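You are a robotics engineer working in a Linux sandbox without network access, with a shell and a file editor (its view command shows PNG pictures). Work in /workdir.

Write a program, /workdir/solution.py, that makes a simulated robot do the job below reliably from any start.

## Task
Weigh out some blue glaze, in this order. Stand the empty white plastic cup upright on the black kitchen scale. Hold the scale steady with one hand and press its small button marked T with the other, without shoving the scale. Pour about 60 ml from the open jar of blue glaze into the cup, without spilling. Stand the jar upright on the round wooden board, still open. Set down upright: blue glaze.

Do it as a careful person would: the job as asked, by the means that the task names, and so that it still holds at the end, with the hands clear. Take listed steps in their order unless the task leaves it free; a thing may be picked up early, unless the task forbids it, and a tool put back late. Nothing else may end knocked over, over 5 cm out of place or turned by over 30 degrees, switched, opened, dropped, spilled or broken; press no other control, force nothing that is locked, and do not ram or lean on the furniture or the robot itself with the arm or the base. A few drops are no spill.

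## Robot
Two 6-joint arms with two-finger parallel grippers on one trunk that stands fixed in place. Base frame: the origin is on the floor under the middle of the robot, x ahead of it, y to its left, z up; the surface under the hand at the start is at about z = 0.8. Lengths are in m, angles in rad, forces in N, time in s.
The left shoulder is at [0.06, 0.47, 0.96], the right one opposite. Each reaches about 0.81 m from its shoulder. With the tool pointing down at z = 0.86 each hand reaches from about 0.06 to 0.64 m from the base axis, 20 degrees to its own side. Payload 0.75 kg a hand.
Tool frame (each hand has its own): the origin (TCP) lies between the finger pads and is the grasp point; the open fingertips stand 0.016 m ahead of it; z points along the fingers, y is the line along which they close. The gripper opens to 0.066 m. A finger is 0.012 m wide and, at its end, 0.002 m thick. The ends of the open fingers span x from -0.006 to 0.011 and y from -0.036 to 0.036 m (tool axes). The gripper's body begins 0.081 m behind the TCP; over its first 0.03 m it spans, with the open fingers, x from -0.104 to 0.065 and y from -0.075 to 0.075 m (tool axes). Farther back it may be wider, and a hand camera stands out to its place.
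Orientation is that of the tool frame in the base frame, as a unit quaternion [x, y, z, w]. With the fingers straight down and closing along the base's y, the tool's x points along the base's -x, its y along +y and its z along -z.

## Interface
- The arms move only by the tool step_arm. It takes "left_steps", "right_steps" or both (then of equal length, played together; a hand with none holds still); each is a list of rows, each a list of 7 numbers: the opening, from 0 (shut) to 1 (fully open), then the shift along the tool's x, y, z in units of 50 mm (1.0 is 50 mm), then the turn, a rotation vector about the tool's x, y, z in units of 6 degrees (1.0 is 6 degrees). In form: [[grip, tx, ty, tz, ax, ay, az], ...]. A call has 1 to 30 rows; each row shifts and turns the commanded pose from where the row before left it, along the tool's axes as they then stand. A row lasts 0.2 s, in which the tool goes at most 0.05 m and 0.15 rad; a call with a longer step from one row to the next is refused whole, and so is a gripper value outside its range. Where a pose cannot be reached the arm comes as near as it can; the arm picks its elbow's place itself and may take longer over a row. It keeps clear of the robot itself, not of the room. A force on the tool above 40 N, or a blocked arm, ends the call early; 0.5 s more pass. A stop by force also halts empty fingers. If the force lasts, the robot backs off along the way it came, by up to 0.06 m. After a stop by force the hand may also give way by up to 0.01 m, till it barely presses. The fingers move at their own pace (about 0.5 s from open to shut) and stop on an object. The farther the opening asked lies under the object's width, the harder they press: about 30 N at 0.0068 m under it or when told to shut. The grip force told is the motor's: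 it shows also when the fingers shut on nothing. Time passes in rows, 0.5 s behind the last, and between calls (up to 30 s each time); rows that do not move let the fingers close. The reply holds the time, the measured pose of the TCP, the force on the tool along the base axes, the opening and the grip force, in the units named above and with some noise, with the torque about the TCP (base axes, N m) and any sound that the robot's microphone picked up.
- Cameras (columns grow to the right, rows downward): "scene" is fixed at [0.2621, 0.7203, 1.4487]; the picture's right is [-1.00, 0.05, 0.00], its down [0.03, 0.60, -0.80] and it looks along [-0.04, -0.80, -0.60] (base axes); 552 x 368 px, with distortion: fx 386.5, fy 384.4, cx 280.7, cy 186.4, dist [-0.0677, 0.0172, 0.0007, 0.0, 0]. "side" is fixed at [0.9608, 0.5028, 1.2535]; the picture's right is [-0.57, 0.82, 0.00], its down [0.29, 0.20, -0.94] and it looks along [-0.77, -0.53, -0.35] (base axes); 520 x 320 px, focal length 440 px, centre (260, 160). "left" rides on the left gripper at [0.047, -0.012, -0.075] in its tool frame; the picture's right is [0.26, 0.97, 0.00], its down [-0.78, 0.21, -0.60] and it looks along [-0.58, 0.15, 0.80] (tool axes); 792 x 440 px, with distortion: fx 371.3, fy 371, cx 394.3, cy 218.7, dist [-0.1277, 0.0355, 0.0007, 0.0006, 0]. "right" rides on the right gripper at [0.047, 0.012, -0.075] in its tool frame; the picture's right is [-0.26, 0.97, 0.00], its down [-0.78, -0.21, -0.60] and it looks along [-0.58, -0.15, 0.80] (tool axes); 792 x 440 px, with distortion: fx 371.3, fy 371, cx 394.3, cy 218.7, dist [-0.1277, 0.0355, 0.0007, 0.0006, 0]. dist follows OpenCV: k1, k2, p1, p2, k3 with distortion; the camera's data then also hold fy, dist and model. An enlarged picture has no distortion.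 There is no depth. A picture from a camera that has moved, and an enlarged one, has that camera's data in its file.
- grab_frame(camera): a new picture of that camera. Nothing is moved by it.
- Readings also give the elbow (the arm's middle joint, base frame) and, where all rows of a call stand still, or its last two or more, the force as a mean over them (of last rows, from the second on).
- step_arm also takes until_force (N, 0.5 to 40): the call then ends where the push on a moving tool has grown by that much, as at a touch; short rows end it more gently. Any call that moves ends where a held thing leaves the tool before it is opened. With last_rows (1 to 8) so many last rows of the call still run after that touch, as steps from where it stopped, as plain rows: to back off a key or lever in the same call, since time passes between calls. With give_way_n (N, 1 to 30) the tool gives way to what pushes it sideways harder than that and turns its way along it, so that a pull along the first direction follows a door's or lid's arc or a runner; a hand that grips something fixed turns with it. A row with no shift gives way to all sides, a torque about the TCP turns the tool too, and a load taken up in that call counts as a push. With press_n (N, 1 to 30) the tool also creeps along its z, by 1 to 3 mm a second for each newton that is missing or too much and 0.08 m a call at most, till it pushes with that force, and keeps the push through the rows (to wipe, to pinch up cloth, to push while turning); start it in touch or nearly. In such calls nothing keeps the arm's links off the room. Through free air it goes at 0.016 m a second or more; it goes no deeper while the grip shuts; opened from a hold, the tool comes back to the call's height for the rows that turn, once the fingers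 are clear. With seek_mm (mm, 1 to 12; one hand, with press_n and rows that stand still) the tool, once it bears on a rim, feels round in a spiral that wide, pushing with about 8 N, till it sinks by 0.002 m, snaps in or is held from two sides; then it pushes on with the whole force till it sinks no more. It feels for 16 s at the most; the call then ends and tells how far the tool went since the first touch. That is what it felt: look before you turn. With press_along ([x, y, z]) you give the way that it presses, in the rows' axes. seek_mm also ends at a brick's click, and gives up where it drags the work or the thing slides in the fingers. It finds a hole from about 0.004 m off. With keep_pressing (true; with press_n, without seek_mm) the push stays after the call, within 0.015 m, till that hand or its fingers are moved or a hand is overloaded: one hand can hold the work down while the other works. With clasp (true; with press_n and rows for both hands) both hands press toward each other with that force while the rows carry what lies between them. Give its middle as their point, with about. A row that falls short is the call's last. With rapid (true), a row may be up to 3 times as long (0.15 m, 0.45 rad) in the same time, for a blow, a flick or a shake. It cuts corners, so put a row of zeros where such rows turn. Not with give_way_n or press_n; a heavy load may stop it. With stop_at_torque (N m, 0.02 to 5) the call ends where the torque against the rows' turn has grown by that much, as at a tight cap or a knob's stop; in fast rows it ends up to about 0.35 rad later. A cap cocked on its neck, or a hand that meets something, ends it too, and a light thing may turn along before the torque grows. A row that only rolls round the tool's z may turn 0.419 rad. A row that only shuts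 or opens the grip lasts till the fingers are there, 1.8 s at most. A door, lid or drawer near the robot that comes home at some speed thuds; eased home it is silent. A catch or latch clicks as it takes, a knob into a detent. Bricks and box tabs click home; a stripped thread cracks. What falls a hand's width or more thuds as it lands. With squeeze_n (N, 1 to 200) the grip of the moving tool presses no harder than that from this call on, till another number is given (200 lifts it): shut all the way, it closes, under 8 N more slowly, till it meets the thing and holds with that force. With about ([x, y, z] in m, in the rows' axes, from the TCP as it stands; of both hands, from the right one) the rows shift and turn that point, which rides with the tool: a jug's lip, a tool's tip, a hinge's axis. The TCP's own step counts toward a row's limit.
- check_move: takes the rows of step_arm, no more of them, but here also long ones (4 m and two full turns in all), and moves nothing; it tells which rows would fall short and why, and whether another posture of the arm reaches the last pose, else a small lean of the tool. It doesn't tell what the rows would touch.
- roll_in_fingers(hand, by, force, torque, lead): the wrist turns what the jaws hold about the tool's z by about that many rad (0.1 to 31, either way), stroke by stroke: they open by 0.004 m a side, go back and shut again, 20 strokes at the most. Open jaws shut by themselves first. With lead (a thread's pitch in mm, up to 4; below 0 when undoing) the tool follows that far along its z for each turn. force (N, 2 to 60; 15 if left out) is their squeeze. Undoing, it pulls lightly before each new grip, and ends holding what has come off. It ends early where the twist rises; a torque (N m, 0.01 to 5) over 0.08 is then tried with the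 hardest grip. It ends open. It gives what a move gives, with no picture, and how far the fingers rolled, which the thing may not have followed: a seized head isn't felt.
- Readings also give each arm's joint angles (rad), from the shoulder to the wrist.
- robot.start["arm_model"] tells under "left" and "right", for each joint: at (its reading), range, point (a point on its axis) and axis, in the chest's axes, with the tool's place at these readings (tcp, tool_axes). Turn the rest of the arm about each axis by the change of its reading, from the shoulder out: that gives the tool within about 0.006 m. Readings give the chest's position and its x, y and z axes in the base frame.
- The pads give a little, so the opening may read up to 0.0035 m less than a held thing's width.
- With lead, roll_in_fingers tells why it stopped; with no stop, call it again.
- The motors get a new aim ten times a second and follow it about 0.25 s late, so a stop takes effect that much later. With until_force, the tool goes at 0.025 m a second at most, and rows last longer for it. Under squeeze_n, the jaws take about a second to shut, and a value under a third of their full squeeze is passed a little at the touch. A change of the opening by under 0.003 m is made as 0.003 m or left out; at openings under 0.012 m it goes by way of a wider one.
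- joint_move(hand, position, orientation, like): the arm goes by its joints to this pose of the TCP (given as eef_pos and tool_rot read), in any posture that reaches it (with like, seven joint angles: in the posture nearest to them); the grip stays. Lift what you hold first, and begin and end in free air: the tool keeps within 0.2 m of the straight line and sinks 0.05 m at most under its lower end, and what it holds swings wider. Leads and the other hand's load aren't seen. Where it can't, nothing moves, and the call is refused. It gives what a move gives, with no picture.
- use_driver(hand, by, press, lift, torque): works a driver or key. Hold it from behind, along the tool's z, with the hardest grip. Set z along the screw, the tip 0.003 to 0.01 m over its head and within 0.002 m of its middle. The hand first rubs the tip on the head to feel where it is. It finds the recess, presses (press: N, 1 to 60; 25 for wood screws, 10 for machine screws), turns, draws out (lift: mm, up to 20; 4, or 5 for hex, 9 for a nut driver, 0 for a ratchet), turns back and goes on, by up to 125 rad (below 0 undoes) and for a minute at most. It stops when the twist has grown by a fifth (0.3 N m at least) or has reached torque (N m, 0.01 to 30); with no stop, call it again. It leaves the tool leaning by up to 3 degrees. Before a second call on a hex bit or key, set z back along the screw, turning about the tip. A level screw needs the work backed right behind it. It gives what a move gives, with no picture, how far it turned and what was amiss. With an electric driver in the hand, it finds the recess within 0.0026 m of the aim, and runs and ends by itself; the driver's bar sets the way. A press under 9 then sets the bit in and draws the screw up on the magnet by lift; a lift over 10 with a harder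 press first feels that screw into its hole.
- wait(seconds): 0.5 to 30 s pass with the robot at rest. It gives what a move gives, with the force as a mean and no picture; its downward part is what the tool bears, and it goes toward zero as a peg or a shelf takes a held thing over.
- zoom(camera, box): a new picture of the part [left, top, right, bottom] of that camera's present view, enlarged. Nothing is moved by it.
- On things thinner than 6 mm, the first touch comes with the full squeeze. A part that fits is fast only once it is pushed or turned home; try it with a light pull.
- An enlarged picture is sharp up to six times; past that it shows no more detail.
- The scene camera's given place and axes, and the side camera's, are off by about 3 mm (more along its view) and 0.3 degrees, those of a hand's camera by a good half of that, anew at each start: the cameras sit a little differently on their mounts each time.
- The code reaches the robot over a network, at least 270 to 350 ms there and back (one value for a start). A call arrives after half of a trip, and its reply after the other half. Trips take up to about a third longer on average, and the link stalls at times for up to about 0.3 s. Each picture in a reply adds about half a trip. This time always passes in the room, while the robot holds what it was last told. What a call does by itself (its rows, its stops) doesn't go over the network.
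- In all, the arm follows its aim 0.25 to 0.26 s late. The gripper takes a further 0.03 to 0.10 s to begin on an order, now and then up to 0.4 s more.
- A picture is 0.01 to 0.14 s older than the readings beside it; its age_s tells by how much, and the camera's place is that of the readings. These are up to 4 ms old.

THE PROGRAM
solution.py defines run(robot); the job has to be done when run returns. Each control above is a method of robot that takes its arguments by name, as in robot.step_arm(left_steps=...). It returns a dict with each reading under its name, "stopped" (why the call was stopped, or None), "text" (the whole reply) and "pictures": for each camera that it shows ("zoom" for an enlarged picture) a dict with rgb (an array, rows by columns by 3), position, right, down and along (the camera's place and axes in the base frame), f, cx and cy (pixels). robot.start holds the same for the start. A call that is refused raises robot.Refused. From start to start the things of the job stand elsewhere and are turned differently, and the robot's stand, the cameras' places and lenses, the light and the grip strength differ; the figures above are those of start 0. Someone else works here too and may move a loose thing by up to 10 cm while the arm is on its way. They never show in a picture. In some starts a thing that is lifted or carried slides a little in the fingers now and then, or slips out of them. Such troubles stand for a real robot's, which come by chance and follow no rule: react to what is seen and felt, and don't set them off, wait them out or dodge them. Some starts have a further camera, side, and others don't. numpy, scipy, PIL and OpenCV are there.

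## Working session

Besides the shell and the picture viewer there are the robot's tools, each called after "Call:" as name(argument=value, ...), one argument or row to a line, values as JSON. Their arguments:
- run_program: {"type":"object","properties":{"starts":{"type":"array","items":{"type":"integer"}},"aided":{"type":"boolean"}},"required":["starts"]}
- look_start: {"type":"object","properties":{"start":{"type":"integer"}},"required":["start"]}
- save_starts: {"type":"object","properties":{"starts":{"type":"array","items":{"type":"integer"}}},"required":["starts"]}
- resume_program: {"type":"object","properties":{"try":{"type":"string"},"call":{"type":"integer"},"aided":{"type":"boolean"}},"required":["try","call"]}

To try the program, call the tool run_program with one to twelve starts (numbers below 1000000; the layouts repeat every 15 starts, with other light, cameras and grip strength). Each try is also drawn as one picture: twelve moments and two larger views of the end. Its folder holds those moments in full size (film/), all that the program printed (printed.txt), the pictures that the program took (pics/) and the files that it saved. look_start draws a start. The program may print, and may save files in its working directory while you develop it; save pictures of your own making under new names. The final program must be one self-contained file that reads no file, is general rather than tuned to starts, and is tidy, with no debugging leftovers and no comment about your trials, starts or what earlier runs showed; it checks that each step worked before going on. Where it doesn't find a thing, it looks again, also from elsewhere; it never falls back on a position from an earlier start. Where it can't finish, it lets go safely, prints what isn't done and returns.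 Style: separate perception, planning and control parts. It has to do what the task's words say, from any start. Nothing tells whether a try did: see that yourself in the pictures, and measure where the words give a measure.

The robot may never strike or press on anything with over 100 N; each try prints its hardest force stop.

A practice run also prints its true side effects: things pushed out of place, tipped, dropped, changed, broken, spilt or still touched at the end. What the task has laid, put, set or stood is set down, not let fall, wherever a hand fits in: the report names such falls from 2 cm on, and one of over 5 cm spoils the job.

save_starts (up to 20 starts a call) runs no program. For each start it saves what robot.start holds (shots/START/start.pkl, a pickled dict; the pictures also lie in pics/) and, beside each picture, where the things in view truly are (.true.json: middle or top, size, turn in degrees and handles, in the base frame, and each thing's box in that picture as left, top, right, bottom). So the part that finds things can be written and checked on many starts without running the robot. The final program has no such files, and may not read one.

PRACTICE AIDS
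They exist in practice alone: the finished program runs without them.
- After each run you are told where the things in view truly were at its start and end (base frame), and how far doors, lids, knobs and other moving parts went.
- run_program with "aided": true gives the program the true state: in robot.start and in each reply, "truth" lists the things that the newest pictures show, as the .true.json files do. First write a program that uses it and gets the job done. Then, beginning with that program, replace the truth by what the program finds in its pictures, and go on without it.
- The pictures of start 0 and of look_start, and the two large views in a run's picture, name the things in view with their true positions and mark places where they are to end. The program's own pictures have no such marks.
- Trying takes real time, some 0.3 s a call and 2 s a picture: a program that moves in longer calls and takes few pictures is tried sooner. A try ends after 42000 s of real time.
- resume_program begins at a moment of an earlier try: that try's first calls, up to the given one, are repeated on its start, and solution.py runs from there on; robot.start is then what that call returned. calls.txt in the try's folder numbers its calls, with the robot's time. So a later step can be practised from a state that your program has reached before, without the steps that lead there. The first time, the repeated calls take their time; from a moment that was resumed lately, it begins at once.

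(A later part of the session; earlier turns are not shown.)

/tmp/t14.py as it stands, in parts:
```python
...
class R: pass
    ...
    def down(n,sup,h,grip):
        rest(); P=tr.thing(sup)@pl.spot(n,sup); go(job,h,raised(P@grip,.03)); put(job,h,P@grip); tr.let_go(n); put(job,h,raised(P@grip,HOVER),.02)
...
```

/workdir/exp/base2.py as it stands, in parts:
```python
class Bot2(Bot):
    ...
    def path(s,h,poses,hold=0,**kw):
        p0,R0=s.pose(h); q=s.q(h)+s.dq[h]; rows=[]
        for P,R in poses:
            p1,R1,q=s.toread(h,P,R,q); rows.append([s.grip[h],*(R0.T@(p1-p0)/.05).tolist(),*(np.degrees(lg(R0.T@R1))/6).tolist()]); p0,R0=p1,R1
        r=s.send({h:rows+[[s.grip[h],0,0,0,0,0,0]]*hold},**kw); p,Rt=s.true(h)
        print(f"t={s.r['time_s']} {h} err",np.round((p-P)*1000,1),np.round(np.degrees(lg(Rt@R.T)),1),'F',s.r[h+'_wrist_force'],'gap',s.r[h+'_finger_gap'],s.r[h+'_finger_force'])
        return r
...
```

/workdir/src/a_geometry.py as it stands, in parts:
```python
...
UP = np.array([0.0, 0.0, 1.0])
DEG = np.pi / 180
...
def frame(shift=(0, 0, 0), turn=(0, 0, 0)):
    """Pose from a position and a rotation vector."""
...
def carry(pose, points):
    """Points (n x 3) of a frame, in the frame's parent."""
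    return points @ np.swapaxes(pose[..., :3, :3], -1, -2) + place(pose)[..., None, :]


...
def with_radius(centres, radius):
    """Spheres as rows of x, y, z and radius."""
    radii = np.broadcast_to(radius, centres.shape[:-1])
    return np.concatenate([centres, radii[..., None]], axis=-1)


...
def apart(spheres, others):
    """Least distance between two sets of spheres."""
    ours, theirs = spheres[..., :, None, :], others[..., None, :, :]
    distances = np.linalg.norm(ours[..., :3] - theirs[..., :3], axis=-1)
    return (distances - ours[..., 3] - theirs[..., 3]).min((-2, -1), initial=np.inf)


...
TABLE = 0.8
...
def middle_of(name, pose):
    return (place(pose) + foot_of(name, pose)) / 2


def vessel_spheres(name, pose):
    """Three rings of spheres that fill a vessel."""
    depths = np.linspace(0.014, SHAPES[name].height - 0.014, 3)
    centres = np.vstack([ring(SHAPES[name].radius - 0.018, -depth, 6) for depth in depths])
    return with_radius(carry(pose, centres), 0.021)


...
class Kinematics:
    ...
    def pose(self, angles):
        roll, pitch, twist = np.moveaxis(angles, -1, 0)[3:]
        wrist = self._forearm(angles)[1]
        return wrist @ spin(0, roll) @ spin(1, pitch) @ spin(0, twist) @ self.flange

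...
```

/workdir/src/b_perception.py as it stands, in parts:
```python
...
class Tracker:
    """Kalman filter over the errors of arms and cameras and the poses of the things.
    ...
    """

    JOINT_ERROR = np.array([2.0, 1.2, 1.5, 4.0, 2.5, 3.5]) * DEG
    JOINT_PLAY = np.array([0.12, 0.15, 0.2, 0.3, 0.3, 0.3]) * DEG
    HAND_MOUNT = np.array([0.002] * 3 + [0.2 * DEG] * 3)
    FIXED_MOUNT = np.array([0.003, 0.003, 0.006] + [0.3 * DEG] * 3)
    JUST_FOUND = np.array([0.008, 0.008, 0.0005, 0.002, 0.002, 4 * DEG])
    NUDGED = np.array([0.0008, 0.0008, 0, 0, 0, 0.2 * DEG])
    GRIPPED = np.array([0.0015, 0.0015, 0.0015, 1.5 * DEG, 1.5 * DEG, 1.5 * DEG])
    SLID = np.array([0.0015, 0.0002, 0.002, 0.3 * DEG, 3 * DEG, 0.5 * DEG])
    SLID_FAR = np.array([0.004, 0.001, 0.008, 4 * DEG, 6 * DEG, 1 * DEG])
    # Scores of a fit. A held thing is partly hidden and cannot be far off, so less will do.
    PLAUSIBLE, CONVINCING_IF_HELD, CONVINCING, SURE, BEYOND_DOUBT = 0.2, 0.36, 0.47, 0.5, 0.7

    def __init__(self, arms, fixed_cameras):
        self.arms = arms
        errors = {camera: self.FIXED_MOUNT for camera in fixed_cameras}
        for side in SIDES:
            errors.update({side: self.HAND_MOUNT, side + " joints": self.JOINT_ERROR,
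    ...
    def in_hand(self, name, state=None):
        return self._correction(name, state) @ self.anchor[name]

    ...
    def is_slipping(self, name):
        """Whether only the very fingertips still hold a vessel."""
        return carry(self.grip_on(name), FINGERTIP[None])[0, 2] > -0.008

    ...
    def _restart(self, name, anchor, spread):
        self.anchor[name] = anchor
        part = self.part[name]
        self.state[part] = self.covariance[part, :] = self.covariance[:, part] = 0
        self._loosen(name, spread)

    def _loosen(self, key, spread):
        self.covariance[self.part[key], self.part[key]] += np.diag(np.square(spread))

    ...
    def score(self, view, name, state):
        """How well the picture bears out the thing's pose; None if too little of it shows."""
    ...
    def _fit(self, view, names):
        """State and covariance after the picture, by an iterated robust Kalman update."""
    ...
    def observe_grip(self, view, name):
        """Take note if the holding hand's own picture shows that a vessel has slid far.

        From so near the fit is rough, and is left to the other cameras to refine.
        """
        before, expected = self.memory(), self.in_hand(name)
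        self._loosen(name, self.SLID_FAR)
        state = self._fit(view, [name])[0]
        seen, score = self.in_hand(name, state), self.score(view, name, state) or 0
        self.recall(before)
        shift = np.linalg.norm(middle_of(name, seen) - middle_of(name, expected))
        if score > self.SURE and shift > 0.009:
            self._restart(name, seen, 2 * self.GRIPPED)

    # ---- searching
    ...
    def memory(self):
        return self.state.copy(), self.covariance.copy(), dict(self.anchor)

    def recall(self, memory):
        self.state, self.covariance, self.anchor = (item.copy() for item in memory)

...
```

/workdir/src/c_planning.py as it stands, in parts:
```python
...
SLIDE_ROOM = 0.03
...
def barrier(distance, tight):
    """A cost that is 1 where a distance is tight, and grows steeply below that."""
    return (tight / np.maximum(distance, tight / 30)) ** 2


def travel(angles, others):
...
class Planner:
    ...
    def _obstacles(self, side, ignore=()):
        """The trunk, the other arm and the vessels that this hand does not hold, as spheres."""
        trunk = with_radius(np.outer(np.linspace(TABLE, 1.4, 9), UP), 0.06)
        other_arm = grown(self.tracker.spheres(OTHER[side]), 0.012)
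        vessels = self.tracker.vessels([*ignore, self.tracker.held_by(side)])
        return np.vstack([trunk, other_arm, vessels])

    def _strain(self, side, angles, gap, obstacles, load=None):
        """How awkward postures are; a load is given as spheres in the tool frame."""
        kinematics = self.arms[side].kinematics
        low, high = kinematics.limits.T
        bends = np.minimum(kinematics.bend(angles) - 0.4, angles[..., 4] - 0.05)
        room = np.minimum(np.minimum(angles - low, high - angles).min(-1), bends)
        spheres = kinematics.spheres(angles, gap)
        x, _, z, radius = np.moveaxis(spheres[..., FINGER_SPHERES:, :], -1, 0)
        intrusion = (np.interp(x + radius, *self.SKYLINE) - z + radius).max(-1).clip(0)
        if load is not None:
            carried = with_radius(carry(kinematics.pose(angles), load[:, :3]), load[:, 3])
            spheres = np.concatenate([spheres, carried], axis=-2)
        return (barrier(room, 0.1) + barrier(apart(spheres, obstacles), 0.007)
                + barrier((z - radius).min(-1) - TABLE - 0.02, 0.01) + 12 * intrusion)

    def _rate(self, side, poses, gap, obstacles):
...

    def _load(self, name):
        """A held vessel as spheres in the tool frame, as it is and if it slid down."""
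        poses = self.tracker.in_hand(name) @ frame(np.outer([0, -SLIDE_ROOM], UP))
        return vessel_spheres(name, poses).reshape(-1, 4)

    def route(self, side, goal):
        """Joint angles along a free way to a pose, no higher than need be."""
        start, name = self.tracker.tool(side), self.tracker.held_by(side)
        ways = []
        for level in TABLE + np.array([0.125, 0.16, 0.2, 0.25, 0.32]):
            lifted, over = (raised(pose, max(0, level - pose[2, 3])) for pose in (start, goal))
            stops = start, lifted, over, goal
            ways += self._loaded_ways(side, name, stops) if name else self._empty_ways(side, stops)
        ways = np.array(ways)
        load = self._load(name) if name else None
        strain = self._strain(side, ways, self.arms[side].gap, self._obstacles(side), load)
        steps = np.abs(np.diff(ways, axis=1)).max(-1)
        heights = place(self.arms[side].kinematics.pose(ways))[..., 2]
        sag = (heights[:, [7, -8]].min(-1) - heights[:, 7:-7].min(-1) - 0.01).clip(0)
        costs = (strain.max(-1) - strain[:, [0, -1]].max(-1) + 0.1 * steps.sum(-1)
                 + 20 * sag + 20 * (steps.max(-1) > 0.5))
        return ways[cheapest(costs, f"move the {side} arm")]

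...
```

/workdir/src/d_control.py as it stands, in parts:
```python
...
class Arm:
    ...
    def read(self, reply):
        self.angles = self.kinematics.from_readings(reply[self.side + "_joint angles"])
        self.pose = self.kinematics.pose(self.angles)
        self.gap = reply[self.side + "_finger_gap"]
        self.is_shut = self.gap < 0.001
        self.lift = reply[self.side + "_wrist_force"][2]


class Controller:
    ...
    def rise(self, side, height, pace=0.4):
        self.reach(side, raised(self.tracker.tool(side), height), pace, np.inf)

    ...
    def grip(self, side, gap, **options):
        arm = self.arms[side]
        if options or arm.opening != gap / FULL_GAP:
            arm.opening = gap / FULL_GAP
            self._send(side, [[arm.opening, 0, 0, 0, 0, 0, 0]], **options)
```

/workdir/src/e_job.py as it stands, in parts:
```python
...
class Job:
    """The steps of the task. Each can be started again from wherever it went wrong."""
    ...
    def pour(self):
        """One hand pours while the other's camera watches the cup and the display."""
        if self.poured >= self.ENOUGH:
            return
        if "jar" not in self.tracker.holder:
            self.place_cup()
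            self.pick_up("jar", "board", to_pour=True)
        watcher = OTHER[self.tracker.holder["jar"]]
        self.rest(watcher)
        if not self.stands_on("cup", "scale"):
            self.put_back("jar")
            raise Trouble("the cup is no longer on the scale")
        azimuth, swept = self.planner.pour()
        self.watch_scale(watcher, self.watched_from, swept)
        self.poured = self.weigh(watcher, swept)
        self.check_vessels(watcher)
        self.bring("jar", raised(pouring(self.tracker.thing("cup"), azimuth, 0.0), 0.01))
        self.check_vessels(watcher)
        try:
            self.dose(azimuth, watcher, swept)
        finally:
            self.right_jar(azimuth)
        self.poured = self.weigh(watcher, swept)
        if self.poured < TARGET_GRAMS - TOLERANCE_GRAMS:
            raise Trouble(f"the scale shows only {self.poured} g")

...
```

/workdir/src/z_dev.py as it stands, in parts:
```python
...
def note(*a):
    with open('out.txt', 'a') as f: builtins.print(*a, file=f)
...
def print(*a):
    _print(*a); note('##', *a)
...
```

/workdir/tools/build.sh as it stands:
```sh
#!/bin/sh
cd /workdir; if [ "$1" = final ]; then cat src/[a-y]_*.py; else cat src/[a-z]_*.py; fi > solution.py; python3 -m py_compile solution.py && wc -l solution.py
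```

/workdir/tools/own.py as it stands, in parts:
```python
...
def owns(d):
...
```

```bash
cd /workdir; cat src/z_dev.py; cat /tmp/t46.py; echo ------; cat /tmp/t33.py; echo -----; cat tools/tplan.py; echo ----; cat tools/own.py; echo; cat /tmp/z_dev_faults.py | tail -60
```

```text
# ---------------- development logging (not part of the final program)
import pickle, time, traceback, builtins, os
_LOG = []
def note(*a):
    with open('out.txt', 'a') as f: builtins.print(*a, file=f)
_print = builtins.print
def print(*a):
    _print(*a); note('##', *a)
_T = {}
_TN = dict(cup='mixing cup', jar='blue glaze jar', scale='scale', board='wooden bat')
def _slim(r):
    r = dict(r)
    if r.get('pictures'): r['pictures'] = {c: {k: (cv2.imencode('.png', np.asarray(v))[1] if k == 'rgb' else v) for k, v in p.items()} for c, p in r['pictures'].items()}
    return r
class Spy:
    def __init__(s, robot):
        s.r = robot; s.Refused = robot.Refused; s.start = robot.start; s.t = 0; s.n = 0; s.truth(s.start)
    def truth(s, r):
        for t in r.get('truth', []): _T[t['name']] = t
        s.t = r.get('time_s', s.t)
    def __getattr__(s, name):
        def call(**kw):
            s.n += 1
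            try: r = getattr(s.r, name)(**kw)
            except s.Refused as e: _LOG.append((name, kw, str(e))); raise
            if not REPLAY: _LOG.append((name, kw, _slim(r)))
            s.truth(r)
            if name == 'step_arm':
                extra = [l for l in r['text'].split('\n') if l and not l.startswith(('left_', 'right_', 'chest', 'time_s', 'left joints', 'right joints', 'stops so'))]
                if extra: note('   TEXT', extra)
            return r
        return call
REPLAY = False; HOOK = None
def _wrap(cls, name, show):
    f = getattr(cls, name)
    def g(self, *a, **k):
        t = time.process_time(); r = f(self, *a, **k); txt = show(self, r, *a)
        if txt is not None: note(f'[{SPY.n} t={SPY.t}] {name} {txt}' + (f' cpu {time.process_time()-t:.1f}' if time.process_time() - t > 1 else ''))
        return r
    setattr(cls, name, g)
def _f(v, k=1, d=0): return '(' + ' '.join(f'{x*k:.{d}f}' for x in v) + ')'
def _err(tr, n):
    t = _T.get(_TN[n])
    if not t: return ''
    P = tr.thing(n); e = _f(carry(P, -UP[None] * SHAPES[n].height / 2)[0] - t['centre'], 1e3)
    return e + (f" tilt {tilt_of(P)/DEG:.0f}/{t['tilt']}" if n in tr.holder or t['tilt'] else '')
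def _obs(tr, r, view, names, *a):
    if HOOK: HOOK(tr, view, names, r)
    sc = {n: tr.score(view, n, tr.state) for n in names}
    return view.camera + ('Z ' if not view.distortion.any() else ' ') + ' '.join(f"{n}{'' if n in r else '!'} {s:.2f}{_err(tr, n)}" for n, s in sc.items() if s is not None)
def _pose(P): return _f(place(P), 1e3) + f' lean {180-tilt_of(P)/DEG:.0f}'
_wrap(Tracker, 'observe', _obs)
_wrap(Tracker, 'guesses', lambda s, r, v, n, a: f'{v.camera} {n} ' + ' '.join(_f(place(m[2][n]), 1e3) for m in r))
_wrap(Eyes, 'grams', lambda s, r, c: f'{c} {r}')
_wrap(Job, 'move', lambda s, r, h, P: f'{h} {_pose(P)} err {_f(place(s.tracker.tool(h)-P),1e3)} q {_f(s.arms[h].angles,1/DEG)}')
_wrap(Controller, 'reach', lambda s, r, h, P, *a: f'{h} {_pose(P)} err {_f(place(s.tracker.tool(h)-P),1e3,1)} F {s.arms[h].lift} other {s.arms[OTHER[h]].lift} gap {s.arms[h].gap}')
_wrap(Controller, 'touch', lambda s, r, h, P, *a: f'{h} {r} off {_f(place(s.tracker.tool(h)-P),1e3,1)}')
_wrap(Controller, 'grip', lambda s, r, h, g: f'{h} {g} -> {s.arms[h].gap}')
_wrap(Planner, 'grasp', lambda s, r, *a: f'{a} {r[0]} grip {_f(turn_of(r[2]),1/DEG)}')
_wrap(Planner, 'tare', lambda s, r: f'holder {r[0]} {_pose(r[1])} {_pose(r[2])}')
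_wrap(Planner, 'pour', lambda s, r: f'az {r[0]/DEG:.0f}')
_wrap(Planner, 'viewpoint', lambda s, r, *a: '')
_wrap(Job, 'tip_jar', lambda s, r, az, t, *a: f'{t[-1]/DEG:.1f} -> {tilt_of(s.tracker.thing("jar"))/DEG:.1f} lip {_f(carry(s.tracker.thing("jar"), np.array([[.0305,0,0]]))[0]-place(s.tracker.thing("cup")),1e3)}')
for _n in ('survey', 'place_cup', 'tare', 'pour', 'place_jar'):
    _wrap(Job, _n, lambda s, r: '=========== ' + ' '.join(_f(s.tracker.offsets(h), 1/DEG, 1) for h in SIDES))
NO_SIDE = False; FLIP = False
_settle = Tracker.settle_ends
def _settle2(s, v):
    global FLIP
    if FLIP: s.stands_at('scale', s.thing('scale') @ spin(2, np.pi)); FLIP = False; note('forced flip')
    a = s.thing('scale'); _settle(s, v)
    if a[:3, 0] @ s.thing('scale')[:3, 0] < 0: note('## turned the scale round')
Tracker.settle_ends = _settle2
_run = run
def run(robot):
    global SPY
    SPY = Spy(robot)
    if NO_SIDE: robot.start['pictures'].pop('side', None)
    try: _run(SPY)
    except Exception: print(traceback.format_exc()[-900:])
    finally:
        note('cpu', time.process_time(), 'calls', SPY.n, 't', SPY.t)
        if not REPLAY: pickle.dump(dict(start=_slim(robot.start), log=_LOG), open('log.pkl', 'wb'))

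_og = Tracker.observe_grip
def _og2(tr, view, name):
    mem = tr.memory(); a = tr.in_hand(name); e0 = _err(tr, name); rs = tr.random.bit_generator.state
    _SET.append(dict(n=SPY.n, camera=view.camera, name=name, memory=mem, holder=dict(tr.holder), last=dict(tr.last_looked), arms={h: (x.angles, x.gap) for h, x in tr.arms.items()}, truth=dict(_T)))
    if not REPLAY: pickle.dump(_SET, open('own.pkl', 'wb'))
    fit = tr._fit; got = []
    def spy(*x):
        r = fit(*x); got.append((tr.in_hand(name, r[0]), tr.score(view, name, r[0]) or 0)); return r
    tr._fit = spy; _og(tr, view, name); del tr._fit
    b, sc = got[0]; D = np.linalg.inv(a) @ b
    note(f'[{SPY.n}] OWN {name} score {sc:.2f} middle {np.linalg.norm(middle_of(name,a)-middle_of(name,b))*1e3:.1f} shift {_f(place(D),1e3,1)} turn {_f(turn_of(D),1/DEG,1)} depth {-carry(tr.grip_on(name), FINGERTIP[None])[0,2]*1e3:.0f} before {e0} after {_err(tr, name)} gap {tr.arms[view.camera].gap}' + ('' if np.allclose(a, tr.in_hand(name)) else ' ADOPTED'))
_SET = []
Tracker.observe_grip = _og2
import sys
exec(open('/workdir/tools/replay.py').read().split("if __name__")[0])
_r=Planner.route
def route(s,side,goal):
    w=_r(s,side,goal); n=s.tracker.held_by(side)
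    if n=='jar':
        k=s.arms[side].kinematics; J=k.pose(w)@s.tracker.in_hand(n); cup=s.tracker.vessels(['jar'])
        d=apart(vessel_spheres('jar',J),cup); L=s._load(n); d2=apart(with_radius(carry(k.pose(w),L[:,:3]),L[:,3]),cup)
        _print(SPY.n,'clearance mm: least %.0f, goal %.0f; with the slide margin: least %.0f, goal %.0f'%(d.min()*1e3,d[-1]*1e3,d2.min()*1e3,d2[-1]*1e3))
    return w
Planner.route=route
replay(sys.argv[1],int(sys.argv[2]))
------
exec(open('/workdir/tools/tplan.py').read().split("FULL=False")[0]); FULL=False
_p=Planner.pour
def pour(s):
    az,sw=_p(s); h=s.tracker.holder['jar']; k=s.arms[h].kinematics
    q=k.solve(raised(pouring(s.tracker.thing('cup'),az,s.POUR_TILTS),.015)@s.tracker.grip_on('jar')); b=k.bend(q)
    C.append('spare '+str(((k.upper+k.fore)*(np.cos(.15)-np.cos(b/2))*1e3).round().astype(int))); return az,sw
Planner.pour=pour
for s in range(15):
    try: sim(setup(s))
    except Trouble as e: C.append('TROUBLE '+str(e))
    print(s,*[c for c in C if not(c.startswith('move') and float(c[5:])<1)])
-----
exec(open('/workdir/tools/lib.py').read())
class R: pass
def setup(s):
    st,T=shots.load(s); r=R(); r.start=st; job=Job(r)
    for n in SHAPES: t=T[shots.NAMES[n]]; job.tracker.stands_at(n,standing(n,t['centre'],t.get('yaw',0)*DEG))
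    return job
def put(job,h,P,gap=None):
    a=job.arms[h]; a.angles=a.kinematics.solve(P); a.pose=a.kinematics.pose(a.angles)
    if gap is not None: a.gap=gap
_ch=cheapest; C=[]
def cheapest(c,what,limit=6): C.append(f'{what.split()[0][:4]} {c.min():.1f}'); return _ch(c,what,limit)
def go(job,h,P,gap=None):
    if gap is not None: job.arms[h].gap=gap
    job.planner.route(h,P); put(job,h,P)
def sim(job,shake=lambda n:None):
    pl,tr=job.planner,job.tracker; L=lambda P:f'{180-tilt_of(P)/DEG:.0f}'
    def rest():
        for h in SIDES:
            if not tr.held_by(h): go(job,h,pl.resting(h))
    for h in SIDES:
        go(job,OTHER[h],pl.resting(OTHER[h])); sf=[]
        for k in range(4 if FULL else 0): go(job,h,pl.viewpoint(h,carry(tr.thing('scale'),SHAPES['scale'].hull[:24]),sf)); sf.append(tr.angles(h))
    def pick(n,sup):
        rest(); h,turn,grip=pl.grasp(n,sup,n=='jar'); P=tr.thing(n)@turn; go(job,h,raised(P@grip,HOVER),.03); put(job,h,P@grip,.003); tr.picked_up(n,h,P); put(job,h,raised(P@grip,.03)); C.append(f'<{h} {L(grip)}>'); return h,grip
    def down(n,sup,h,grip):
        rest(); P=tr.thing(sup)@pl.spot(n,sup); go(job,h,raised(P@grip,.03)); put(job,h,P@grip); tr.let_go(n); put(job,h,raised(P@grip,HOVER),.02)
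    C.clear(); down('cup','scale',*pick('cup','scale')); rest()
    h,a,b=pl.tare(); C.append(f'<{h} {L(a)} {L(b)}>'); go(job,h,raised(tr.thing('scale')@a,HOVER),0); go(job,OTHER[h],raised(tr.thing('scale')@b,HOVER),0); go(job,OTHER[h],pl.resting(OTHER[h]))
    h,grip=pick('jar','board'); az,sw=pl.pour(); C.append(f'<az {az/DEG:.0f}>')
    go(job,OTHER[h],pl.viewpoint(OTHER[h],np.vstack([carry(tr.thing("scale"), DISPLAY_OUTLINE),carry(tr.thing("cup"), ring(0.055, 0, 8))]),coming=sw),.066)
    go(job,h,raised(pouring(tr.thing('cup'),az,0.),.01)@grip); down('jar','board',h,grip); rest()
FULL=False
if __name__=='__main__':
  for s in range(15):
    t=time.time()
    try: sim(setup(s))
    except Trouble as e: C.append('TROUBLE '+str(e))
    print(s,f'{time.time()-t:.0f}s',*[c for c in C if not(c.startswith('move') and float(c[5:])<1)])
----
exec(open('/workdir/tools/evalset.py').read())
def owns(d):
    D=pickle.load(open(d+'/log.pkl','rb')); S=pickle.load(open(d+'/own.pkl','rb')); arms={h:StubArm(D['start'],h) for h in SIDES}
    tr=Tracker(arms,[c for c in D['start']['pictures'] if c not in SIDES])
    for r in S:
        pic=list(D['log'][r['n']-1][2]['pictures'].values())[0]
        for h in SIDES: arms[h].angles,arms[h].gap=r['arms'][h]; arms[h].pose=arms[h].kinematics.pose(arms[h].angles)
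        tr.recall(r['memory']); tr.holder=dict(r['holder']); tr.last_looked=dict(r['last'])
        v=View(r['camera'],dict(pic,rgb=cv2.imdecode(pic['rgb'],1))); v.mask_out(tr.camera(v.camera,v.pose),tr.blockers(v.camera))
        yield tr,v,r

    return view.camera + ('Z ' if not view.distortion.any() else ' ') + ' '.join(f"{n}{'' if n in r else '!'} {s:.2f}{_err(tr, n)}" for n, s in sc.items() if s is not None)
def _pose(P): return _f(place(P), 1e3) + f' lean {180-tilt_of(P)/DEG:.0f}'
_wrap(Tracker, 'observe', _obs)
_wrap(Tracker, 'guesses', lambda s, r, v, n, a: f'{v.camera} {n} ' + ' '.join(_f(place(m[2][n]), 1e3) for m in r))
_wrap(Eyes, 'grams', lambda s, r, c: f'{c} {r}')
_wrap(Job, 'move', lambda s, r, h, P: f'{h} {_pose(P)} err {_f(place(s.tracker.tool(h)-P),1e3)} q {_f(s.arms[h].angles,1/DEG)}')
_wrap(Controller, 'reach', lambda s, r, h, P, *a: f'{h} {_pose(P)} err {_f(place(s.tracker.tool(h)-P),1e3,1)} F {s.arms[h].lift} other {s.arms[OTHER[h]].lift} gap {s.arms[h].gap}')
_wrap(Controller, 'touch', lambda s, r, h, P, *a: f'{h} {r} off {_f(place(s.tracker.tool(h)-P),1e3,1)}')
_wrap(Controller, 'grip', lambda s, r, h, g: f'{h} {g} -> {s.arms[h].gap}')
_wrap(Planner, 'grasp', lambda s, r, *a: f'{a} {r[0]} grip {_f(turn_of(r[2]),1/DEG)}')
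_wrap(Planner, 'tare', lambda s, r: f'holder {r[0]} {_pose(r[1])} {_pose(r[2])}')
_wrap(Planner, 'pour', lambda s, r: f'az {r[0]/DEG:.0f}')
_wrap(Planner, 'viewpoint', lambda s, r, *a: '')
_wrap(Job, 'tip_jar', lambda s, r, az, t, *a: f'{t[-1]/DEG:.1f} -> {tilt_of(s.tracker.thing("jar"))/DEG:.1f} lip {_f(carry(s.tracker.thing("jar"), np.array([[.0305,0,0]]))[0]-place(s.tracker.thing("cup")),1e3)}')
for _n in ('survey', 'place_cup', 'tare', 'pour', 'place_jar'):
    _wrap(Job, _n, lambda s, r: '=========== ' + ' '.join(_f(s.tracker.offsets(h), 1/DEG, 1) for h in SIDES))
NO_SIDE = False; FLIP = False
_settle = Tracker.settle_ends
def _settle2(s, v):
    global FLIP
    if FLIP: s.stands_at('scale', s.thing('scale') @ spin(2, np.pi)); FLIP = False; note('forced flip')
    a = s.thing('scale'); _settle(s, v)
    if a[:3, 0] @ s.thing('scale')[:3, 0] < 0: note('## turned the scale round')
Tracker.settle_ends = _settle2
_run = run
def run(robot):
    global SPY
    SPY = Spy(robot)
    if NO_SIDE: robot.start['pictures'].pop('side', None)
    try: _run(SPY)
    except Exception: print(traceback.format_exc()[-900:])
    finally:
        note('cpu', time.process_time(), 'calls', SPY.n, 't', SPY.t)
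        if not REPLAY: pickle.dump(dict(start=_slim(robot.start), log=_LOG), open('log.pkl', 'wb'))
# ---- fault injection
NO_SIDE = True
_F = dict(false=1, locate=1, pour=3)
_cal = Job.calibrate
def _cal2(s, side):
    if _F['false']: _F['false'] = 0; s.tracker.stands_at('scale', standing('scale', [0.45, 0.33], 0.5)); note('## injected false scale')
    _cal(s, side)
Job.calibrate = _cal2
_loc = Job.locate
def _loc2(s, *names):
    if _F['locate']: _F['locate'] = 0; note('## injected false confirmation'); return
    _loc(s, *names)
Job.locate = _loc2
_pp = Planner.pour
def _pp2(s):
    if _F['pour']: _F['pour'] -= 1; raise NoWay('injected no way')
    return _pp(s)
Planner.pour = _pp2
def _rj(s, az):
    s.tip_jar(az, np.linspace(tilt_of(s.tracker.thing("jar")), 0, 16)[1:], spare=0.015)
    s.control.rise(s.tracker.holder['jar'], 0.10); note('## bend', s.arms[s.tracker.holder['jar']].kinematics.bend(s.tracker.angles(s.tracker.holder['jar'])))
Job.right_jar = _rj
_fin = Job.finish
def _fin2(s):
    s.rest(*SIDES); s.find('cup'); note('## refound cup', _err(s.tracker, 'cup')); _fin(s)
Job.finish = _fin2
```

```bash
cd /workdir; cp -r src /tmp/src_033; sed -n 308,368p src/b_perception.py; cat > /tmp/e1.py <<'EOF'
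import sys; sys.path.insert(0,'tools'); from ed import sub
sub('c_planning.py',
('''    """A cost that is 1 where a distance is tight, and grows steeply below that."""
    return (tight / np.maximum(distance, tight / 30)) ** 2
''','''    """A cost that is 1 where a distance is tight, and grows steeply below that."""
    least = tight / 30
    return (tight / np.maximum(distance, least)) ** 2 + (least - distance).clip(0) / least
'''),
('''    def _strain(self, side, angles, gap, obstacles, load=None):
        """How awkward postures are; a load is given as spheres in the tool frame."""
''','''    def _strains(self, side, angles, gap, obstacles, loads=()):
        """How awkward postures are, in several respects; loads are spheres in the tool frame."""
'''),
('''        if load is not None:
            carried = with_radius(carry(kinematics.pose(angles), load[:, :3]), load[:, 3])
            spheres = np.concatenate([spheres, carried], axis=-2)
        return (barrier(room, 0.1) + barrier(apart(spheres, obstacles), 0.007)
                + barrier((z - radius).min(-1) - TABLE - 0.02, 0.01) + 12 * intrusion)
''','''        bodies = [spheres] + [with_radius(carry(kinematics.pose(angles), load[:, :3]), load[:, 3])
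                              for load in loads]
        return np.array([barrier(room, 0.1), barrier((z - radius).min(-1) - TABLE - 0.02, 0.01),
                         12 * intrusion, *(barrier(apart(body, obstacles), 0.007) for body in bodies)])

    def _strain(self, side, angles, gap, obstacles):
        return self._strains(side, angles, gap, obstacles).sum(0)
'''),
('''    def _load(self, name):
        """A held vessel as spheres in the tool frame, as it is and if it slid down."""
        poses = self.tracker.in_hand(name) @ frame(np.outer([0, -SLIDE_ROOM], UP))
        return vessel_spheres(name, poses).reshape(-1, 4)
''','''    def _loads(self, name):
        """A held vessel as spheres in the tool frame, as it is and if it slid down."""
        return vessel_spheres(name, self.tracker.in_hand(name) @ frame(np.outer([0, -0.02], UP)))
'''),
('''        load = self._load(name) if name else None
        strain = self._strain(side, ways, self.arms[side].gap, self._obstacles(side), load)
''','''        loads = self._loads(name) if name else ()
        strains = self._strains(side, ways, self.arms[side].gap, self._obstacles(side), loads)
        added_strain = (strains.max(-1) - strains[..., [0, -1]].max(-1)).sum(0)
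'''),
('''        costs = (strain.max(-1) - strain[:, [0, -1]].max(-1) + 0.1 * steps.sum(-1)
                 + 20 * sag + 20 * (steps.max(-1) > 0.5))
''','''        costs = added_strain + 0.1 * steps.sum(-1) + 20 * sag + 20 * (steps.max(-1) > 0.5)
'''))
sub('e_job.py',('azimuth, 0.0), 0.01))','azimuth, 0.0), 0.015))'))
EOF
python3 /tmp/e1.py; awk 'length>100' src/[a-y]_*.py
```

```text
        self.holder[name] = side

    def let_go(self, name):
        """The thing is taken to stand upright under where it was held."""
        foot = foot_of(name, self.thing(name))
        self.stands_at(name, standing(name, foot, floor=self.floor_at(foot)))

    def doubt(self, name, times=1):
        """Allow for a thing having slid in the fingers, or having been nudged."""
        self._loosen(name, times * (self.SLID if name in self.holder else self.NUDGED))

    def held_by(self, side):
        return next((name for name, holder in self.holder.items() if holder == side), None)

    def _let_time_pass(self, names):
        """Forget an arm's play as far as it has moved, and let the things have shifted."""
        for side in SIDES:
            angles, part = self.arms[side].angles, self.part[side + " play"]
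            kept = np.exp(-0.1 - np.linalg.norm(angles - self.last_looked[side]) / 0.6)
            self.last_looked[side] = angles
            self.state[part] *= kept
            self.covariance[part, :] *= kept
            self.covariance[:, part] *= kept
            self._loosen(side + " play", self.JOINT_PLAY * np.sqrt(1 - kept ** 2))
        for name in names:
            self.doubt(name)

    # ---- fitting edges to a picture

    def in_camera(self, view, name, state=None):
        return np.linalg.inv(self.camera(view.camera, view.pose, state)) @ self.thing(name, state)

    def _showing(self, view, name, state):
        """The edges that the thing should show in the view, their share of all, pixels a metre."""
        in_camera = self.in_camera(view, name, state)
        edges = edges_of(name, place(np.linalg.inv(in_camera)))
        eye = place(self.camera(view.camera, view.pose, state))
        shown = (view.visible(view.pixels(carry(in_camera, edges.points)))
                 & self.unhidden(name, eye, carry(self.thing(name, state), edges.points)))
        return pick(edges, shown), shown.mean(), view.focal[0] / max(in_camera[2, 3], 0.05)

    def score(self, view, name, state):
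        """How well the picture bears out the thing's pose; None if too little of it shows."""
        edges, share, scale = self._showing(view, name, state)
        if share < 0.2 and len(edges.points) < 30:
            return None
        pixels, normals = view.project(edges, self.in_camera(view, name, state))
        agreement = view.agreement(name, edges, pixels, normals, 0.0008 * scale)
        weights = (normals @ heading(np.arange(6) * np.pi / 6)[:, :2].T) ** 4
        by_direction = agreement @ weights / (weights.sum(0) + 1)
        return (by_direction.mean() + by_direction.min()) / 2

    def _align_roughly(self, view, names, state):
        """Sample the plausible states, ever more narrowly, for the one that fits best."""
        values, vectors = np.linalg.eigh(self.covariance)
        root = vectors * np.sqrt(values.clip(0))
        shown = {name: self._showing(view, name, state)[0] for name in names}
        shown = {name: pick(edges, slice(None, None, 2)) for name, edges in shown.items()}
        centres, width = np.zeros((1, len(state))), 1.2
        for count in (5000, 1500, 1000, 600, 600, 600, 600):
            draws = centres[np.arange(count) % len(centres)]
                         12 * intrusion, *(barrier(apart(body, obstacles), 0.007) for body in bodies)])
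```

```bash
cd /workdir; cat > /tmp/e1.py <<'EOF'
import sys; sys.path.insert(0,'tools'); from ed import sub
sub('c_planning.py',
('''    least = tight / 30
    return (tight / np.maximum(distance, least)) ** 2 + (least - distance).clip(0) / least
''','''    return (tight / np.maximum(distance, tight / 30)) ** 2 - np.minimum(distance, 0) / tight
'''),
('''        return np.array([barrier(room, 0.1), barrier((z - radius).min(-1) - TABLE - 0.02, 0.01),
                         12 * intrusion, *(barrier(apart(body, obstacles), 0.007) for body in bodies)])
''','''        return np.array([barrier(room, 0.1), barrier((z - radius).min(-1) - TABLE - 0.02, 0.01),
                         12 * intrusion] + [barrier(apart(b, obstacles), 0.007) for b in bodies])
'''))
EOF
python3 /tmp/e1.py; awk 'length>100' src/[a-y]_*.py; tools/build.sh; sed -i 's/L=s._load(n)/L=s._loads(n)[1]/' /tmp/t46.py; cat tools/replay.py; (timeout 550 python3 /tmp/t46.py 033_start30015 157 2>&1 | tail -5) & (sed -i 's/azimuth,0.),.01)/az,0.),.015)/; s/az,0.),.01)/az,0.),.015)/' tools/tplan.py; timeout 550 python3 /tmp/t33.py); wait
```

```text
1854 solution.py
"""replay.py RUN calls(comma list) [cols scale]: re-run current src on a logged run, draw overlays of the given calls"""
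import os,sys,glob,pickle
os.environ['OMP_NUM_THREADS']='1'
sys.path.insert(0,'/workdir/tools'); from mont import mont
for f in sorted(glob.glob('/workdir/src/[a-z]_*.py')): exec(compile(open(f).read(),f,'exec'))
np.set_printoptions(precision=4,suppress=True,linewidth=170)
_l=open('/workdir/tools/lib.py').read(); exec(_l[_l.index('def overlay'):])
def fat(r):
    r=dict(r)
    if r.get('pictures'): r['pictures']={c:dict(p,rgb=cv2.imdecode(p['rgb'],1)) for c,p in r['pictures'].items()}
    return r
class End(BaseException): pass
class Fake:
    class Refused(Exception): pass
    def __init__(s,run,last=10**9): s.D=pickle.load(open(glob.glob(f'/workdir/runs/{run}*/log.pkl')[0],'rb')); s.start=fat(s.D['start']); s.i=0; s.last=last
    def __getattr__(s,name):
        def call(**kw):
            if s.i>=min(len(s.D['log']),s.last): raise End
            n,k,r=s.D['log'][s.i]; s.i+=1
            if n!=name or k.get('camera')!=kw.get('camera'): _print('diverged at',s.i,n,name); raise End
            if isinstance(r,str): raise s.Refused(r)
            return fat(r)
        return call
def replay(name,last=10**9,hook=None):
    global REPLAY,HOOK
    REPLAY=True; HOOK=hook; os.chdir('/tmp'); open('out.txt','w').close()
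    try: run(Fake(name,last))
    except End: pass
if __name__=='__main__':
    want=[int(x) for x in sys.argv[2].split(',')]; ims=[];tags=[]
    def hook(tr,view,names,ok):
        if SPY.n in want: ims.append(overlay(tr,view,names)); tags.append(f'{SPY.n} {view.camera} {ok}')
    replay(sys.argv[1],max(want),hook)
    mont([cv2.resize(i,(round(i.shape[1]*440/i.shape[0]),440)) for i in ims],'/workdir/view/a.png',int(sys.argv[3]) if len(sys.argv)>3 else 2,float(sys.argv[4]) if len(sys.argv)>4 else 1,tags)
Setback: the cup is no longer seen where it was.
155 clearance mm: least 31, goal 31; with the slide margin: least 12, goal 12
diverged at 157 grab_frame step_arm
0 take 0.3 <left 6> set 0.2 reac 1.7 <right 13 26> take 0.7 <right 22> pour 0.2 spare [ 44  67  80 110 129 140] <az 165> look 0.7 set 0.2
1 take 0.3 <left 6> set 0.2 reac 2.0 <right 0 26> take 0.7 <right 22> pour 0.2 spare [ 53  71  82 109 126 135] <az 165> look 0.8 set 0.2
2 take 0.5 <left 6> set 0.4 reac 1.0 <left 26 13> take 0.8 <right 22> pour 0.2 spare [47 56 63 83 93 97] <az 150> look 0.9 set 0.2
3 take 0.2 <left 6> set 0.1 reac 0.9 <left 26 13> take 0.8 <right 22> pour 0.2 spare [ 44  61  71  97 113 121] <az 315> look 0.9 move 1.0 set 0.2
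4 take 0.3 <left 6> set 0.2 reac 1.0 <right 26 13> take 0.5 <right 12> pour 0.3 spare [21 23 26 41 47 47] <az 150> look 0.8 set 0.2
5 take 0.2 <left 6> set 0.2 reac 1.5 <right 13 13> take 0.7 <right 22> pour 0.2 spare [ 36  53  63  89 104 112] <az 165> look 0.8 set 0.2
6 take 0.3 <left 6> set 0.2 reac 1.0 <left 26 13> take 0.8 <right 22> pour 0.3 spare [ 28  47  58  85 102 111] <az 165> look 0.7 set 0.2
7 take 0.2 <left 6> set 0.2 reac 0.8 <left 26 13> take 0.8 <right 22> pour 0.2 spare [ 46  64  75 101 117 126] <az 165> look 0.7 set 0.2
8 take 0.2 <left 6> set 0.2 reac 1.0 <left 26 13> take 0.4 <right 12> pour 0.2 spare [ 31  51  63  91 108 117] <az 315> look 0.7 set 0.2
9 take 0.2 <left 6> set 0.1 reac 0.9 <left 26 13> take 1.6 <right 36> pour 0.3 spare [59 60 62 75 80 81] <az 150> look 0.7 set 0.2
10 take 0.4 <left 6> set 0.3 reac 0.9 <left 26 13> take 0.4 <right 12> pour 0.2 spare [ 37  72  92 132 160 178] <az 180> look 0.6 set 0.2
11 take 0.3 <left 6> set 0.2 reac 0.9 <left 26 13> take 0.8 <right 22> pour 0.2 spare [ 30  52  65  95 114 124] <az 165> look 0.8 set 0.2
12 take 0.2 <left 6> set 0.1 reac 0.9 <right 26 13> take 0.8 <right 22> pour 0.2 spare [63 66 70 86 93 94] <az 330> look 0.8 set 0.2
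13 take 0.2 <left 6> set 0.1 reac 0.9 <left 26 13> take 0.8 <right 22> pour 0.3 spare [23 26 30 46 53 54] <az 330> look 1.0 move 1.1 set 0.2
14 take 0.3 <left 6> set 0.2 reac 0.9 <left 26 13> take 0.8 <right 22> pour 0.2 spare [ 36  56  69  97 115 124] <az 165> look 0.8 set 0.2
```

```bash
cd /workdir; cat /tmp/t44.py; ls runs | tail -20; grep -h "OWN" runs/033*/out.txt | awk '{print}' | grep -E "ADOPTED" 
```

```text
exec(open('/workdir/tools/own.py').read())
ims=[];tags=[]
tr,v,r=next(owns('/workdir/runs/032_start90019')); mem=tr.memory(); a=tr.in_hand('jar')
print('in hand',place(a)*1e3, 'tip in jar',carry(np.linalg.inv(a),FINGERTIP[None])*1e3)
files=[f for f in sorted(glob.glob('/workdir/runs/028_start90019/pics/*_right.png')) if int(f.split('/')[-1][:3])>150][:4]
for f in [None]+files:
    if f: v.rgb=cv2.imread(f)[...,::-1].astype(np.float32); v._slopes={}
    for spread in ([1.5,.2,2,.3,3,.5],[4,1,8,4,6,1],[4,1,14,6,8,1]):
        tr.recall(mem); tr._loosen('jar',np.array(spread)*np.r_[[.001]*3,[DEG]*3]); t=time.time(); tr.state,tr.covariance=tr._fit(v,['jar']); D=np.linalg.inv(a)@tr.in_hand('jar')
        print(f and f[-13:],spread,round(tr.score(v,'jar',tr.state) or 0,2),np.round(place(D)*1e3,1),np.round(turn_of(D)/DEG,1),'tip',(carry(tr.grip_on('jar'),FINGERTIP[None])*1e3).round(1),round(time.time()-t,2))
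    ims.append(overlay(tr,v,['jar'],1)[:,:500]); tags.append(str(f)[-13:])
mont(ims,'/workdir/view/a.png',3,1.2,tags)
028_start150023
028_start165024
028_start180025
028_start195026
028_start30015
028_start45016
028_start60017
028_start75018
028_start90019
029_start90019
030_start90019
031_start90019
032_start45016
032_start90019
033_start123459
033_start2300
033_start30015
033_start45016
033_start7805
033_start90019
[146] OWN jar score 0.69 middle 14.4 shift (-2.5 3.9 -8.4) turn (2.2 12.0 2.8) depth 16 before (5 -15 6) tilt 1/13 after (1 -3 -1) tilt 12/13 gap 0.0039 ADOPTED
[214] OWN jar score 0.63 middle 12.0 shift (-1.2 1.0 -11.1) turn (-7.0 3.3 1.3) depth 12 before (2 0 0) tilt 60/59 after (14 -2 -2) tilt 63/59 gap 0.0046 ADOPTED
```

```bash
cd /workdir; cat > /tmp/t47.py <<'EOF'
exec(open('/workdir/tools/own.py').read())
def two(tr,v,name):
    mem=tr.memory(); a=tr.in_hand(name); out=[]
    for spread in (np.array([1,1,1,3,3,1])*np.r_[[.001]*3,[DEG]*3], tr.SLID_FAR):
        tr._loosen(name,spread); st=tr._fit(v,[name])[0]
        out+= [tr.score(v,name,st) or 0, 1e3*np.linalg.norm(middle_of(name,a)-middle_of(name,tr.in_hand(name,st)))]
        tr.recall(mem)
    return out
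for d in sys.argv[1:]:
    if d=='slides':
        tr,v,r=next(owns('/workdir/runs/032_start90019'))
        for f in [f for f in sorted(glob.glob('/workdir/runs/028_start90019/pics/*_right.png')) if int(f.split('/')[-1][:3])>150][:4]:
            v.rgb=cv2.imread(f)[...,::-1].astype(np.float32); v._slopes={}
            print(f[-13:], np.round(two(tr,v,'jar'),2))
        continue
    R=[(r['n'],r['name'],*two(tr,v,r['name'])) for tr,v,r in owns('/workdir/runs/'+d)]
    print(d, len(R), 'max gain %.2f'%max(x[4]-x[2] for x in R), 'min score %.2f'%min(x[4] for x in R))
    for x in R:
        if x[5]>7 or x[4]-x[2]>0.06: print('   ',x[0],x[1],np.round(x[2:],2))
EOF
(python3 /tmp/t47.py slides 032_start45016 032_start90019 033_start123459 033_start2300 > /tmp/o1.txt 2>&1 &  python3 /tmp/t47.py 033_start30015 033_start45016 033_start7805 033_start90019 > /tmp/o2.txt 2>&1; wait); cat /tmp/o1.txt /tmp/o2.txt
```

```text
159_right.png [ 0.35 13.25  0.75 24.52]
165_right.png [ 0.48  9.88  0.76 23.64]
169_right.png [ 0.39 12.65  0.83 24.15]
258_right.png [ 0.39  9.62  0.75 24.49]
032_start45016 16 max gain 0.12 min score 0.55
    250 jar [0.62 1.9  0.73 3.16]
032_start90019 16 max gain 0.05 min score 0.59
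033_start123459 20 max gain 0.04 min score 0.62
    207 jar [0.74 5.34 0.66 7.26]
033_start2300 20 max gain 0.04 min score 0.52
    145 jar [0.76 7.85 0.75 8.02]
033_start30015 21 max gain 0.03 min score 0.62
    146 jar [ 0.66 13.51  0.68 14.58]
033_start45016 20 max gain 0.05 min score 0.66
033_start7805 21 max gain 0.05 min score 0.61
    221 jar [0.64 6.94 0.61 7.7 ]
033_start90019 20 max gain 0.06 min score 0.60
```

```bash
cd /workdir; cat > /tmp/e1.py <<'EOF'
import sys; sys.path.insert(0,'tools'); from ed import sub
sub('b_perception.py',
('''    GRIPPED = np.array([0.0015, 0.0015, 0.0015, 1.5 * DEG, 1.5 * DEG, 1.5 * DEG])
    SLID = np.array([0.0015, 0.0002, 0.002, 0.3 * DEG, 3 * DEG, 0.5 * DEG])
''','''    GRIPPED = np.array([0.0015, 0.0015, 0.0015, 4 * DEG, 3 * DEG, 1.5 * DEG])
    SLID = np.array([0.0015, 0.0002, 0.002, 0.6 * DEG, 3 * DEG, 0.5 * DEG])
'''),
('''        before, expected = self.memory(), self.in_hand(name)
        self._loosen(name, self.SLID_FAR)
        state = self._fit(view, [name])[0]
        seen, score = self.in_hand(name, state), self.score(view, name, state) or 0
        self.recall(before)
        shift = np.linalg.norm(middle_of(name, seen) - middle_of(name, expected))
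        if score > self.SURE and shift > 0.009:
            self._restart(name, seen, 2 * self.GRIPPED)
''','''        before, fits = self.memory(), []
        for spread in (self.GRIPPED, self.SLID_FAR):
            self._loosen(name, spread)
            state = self._fit(view, [name])[0]
            fits.append((self.score(view, name, state) or 0, self.in_hand(name, state)))
            self.recall(before)
        near, far = fits
        score, seen = far if far[0] > near[0] + 0.1 else near
        shift = np.linalg.norm(middle_of(name, seen) - middle_of(name, self.in_hand(name)))
        if score > self.SURE and shift > 0.009:
            self._restart(name, seen, self.GRIPPED + self.SLID)
'''))
s=open('src/z_dev.py').read()
s=s.replace("b, sc = got[0];","b, sc = got[1] if got[1][1] > got[0][1] + .1 else got[0];")
open('src/z_dev.py','w').write(s); open('/tmp/z_dev_plain2.py','w').write(s)
EOF
python3 /tmp/e1.py; awk 'length>100' src/[a-y]_*.py; tools/build.sh
cat > /tmp/t48.py <<'EOF'
exec(open('/workdir/tools/own.py').read())
def one(tr,v,name):
    mem=tr.memory(); a=tr.in_hand(name); tr.observe_grip(v,name); d=1e3*np.linalg.norm(middle_of(name,a)-middle_of(name,tr.in_hand(name))); sl=tr.is_slipping(name); tr.recall(mem); return round(d,1),sl
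for d in sys.argv[1:]:
    if d=='slides':
        tr,v,r=next(owns('/workdir/runs/032_start90019'))
        for f in [f for f in sorted(glob.glob('/workdir/runs/028_start90019/pics/*_right.png')) if int(f.split('/')[-1][:3])>150][:4]:
            v.rgb=cv2.imread(f)[...,::-1].astype(np.float32); v._slopes={}
            print(f[-13:], [one(tr,v,'jar') for k in range(4)])
        continue
    print(d,[x for x in [(r['n'],r['name'],one(tr,v,r['name'])) for tr,v,r in owns('/workdir/runs/'+d) for k in range(3)] if x[2][0]>0])
EOF
(python3 /tmp/t48.py slides 032_start45016 032_start90019 033_start123459 033_start2300 > /tmp/o1.txt 2>&1 &  python3 /tmp/t48.py 033_start30015 033_start45016 033_start7805 033_start90019 > /tmp/o2.txt 2>&1; wait); cat /tmp/o1.txt /tmp/o2.txt
```

```text
1857 solution.py
159_right.png [(np.float64(24.5), np.True_), (np.float64(24.7), np.True_), (np.float64(25.0), np.True_), (np.float64(24.5), np.True_)]
165_right.png [(np.float64(24.0), np.True_), (np.float64(24.1), np.True_), (np.float64(24.1), np.True_), (np.float64(23.9), np.True_)]
169_right.png [(np.float64(24.1), np.True_), (np.float64(24.1), np.True_), (np.float64(24.2), np.True_), (np.float64(24.1), np.True_)]
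258_right.png [(np.float64(24.3), np.True_), (np.float64(24.2), np.True_), (np.float64(24.5), np.True_), (np.float64(24.3), np.True_)]
032_start45016 []
032_start90019 []
033_start123459 []
033_start2300 []
033_start30015 [(146, 'jar', (np.float64(13.8), np.False_)), (146, 'jar', (np.float64(13.9), np.False_)), (146, 'jar', (np.float64(13.9), np.False_))]
033_start45016 []
033_start7805 []
033_start90019 []
```

```bash
cd /workdir; cp /tmp/z_dev_plain2.py src/z_dev.py; cat >> src/z_dev.py <<'EOF'

# ---- fault injection: shallow grips and a slide reported mid-pour
_F = dict(cup=1, jar=1, mid=1); _J = []
_init = Job.__init__
def _init2(s, r): _init(s, r); _J.append(s)
Job.__init__ = _init2
_pu = Tracker.picked_up
def _pu2(tr, name, side, pose):
    _pu(tr, name, side, pose)
    if _F[name]:
        _F[name] = 0; j = _J[0]; note('## injected shallow grip', name)
        j.control.grip(side, 0.016); j.control.rise(side, 0.015, pace=0.25)
        for squeeze in (5, j.SQUEEZE[name]): j.control.grip(side, 0, squeeze_n=squeeze)
Tracker.picked_up = _pu2
_sl = Tracker.is_slipping
def _sl2(tr, name):
    if name == 'jar' and _F['mid'] == 1 and _J[0].poured > 20: return True
    return _sl(tr, name)
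Tracker.is_slipping = _sl2
_rel = Job.release
def _rel2(s, name):
    if name == 'jar' and s.poured > 20: _F['mid'] = 0
    _rel(s, name)
Job.release = _rel2
EOF
cp src/z_dev.py /tmp/z_dev_faults2.py; tools/build.sh
```

```text
1881 solution.py
```

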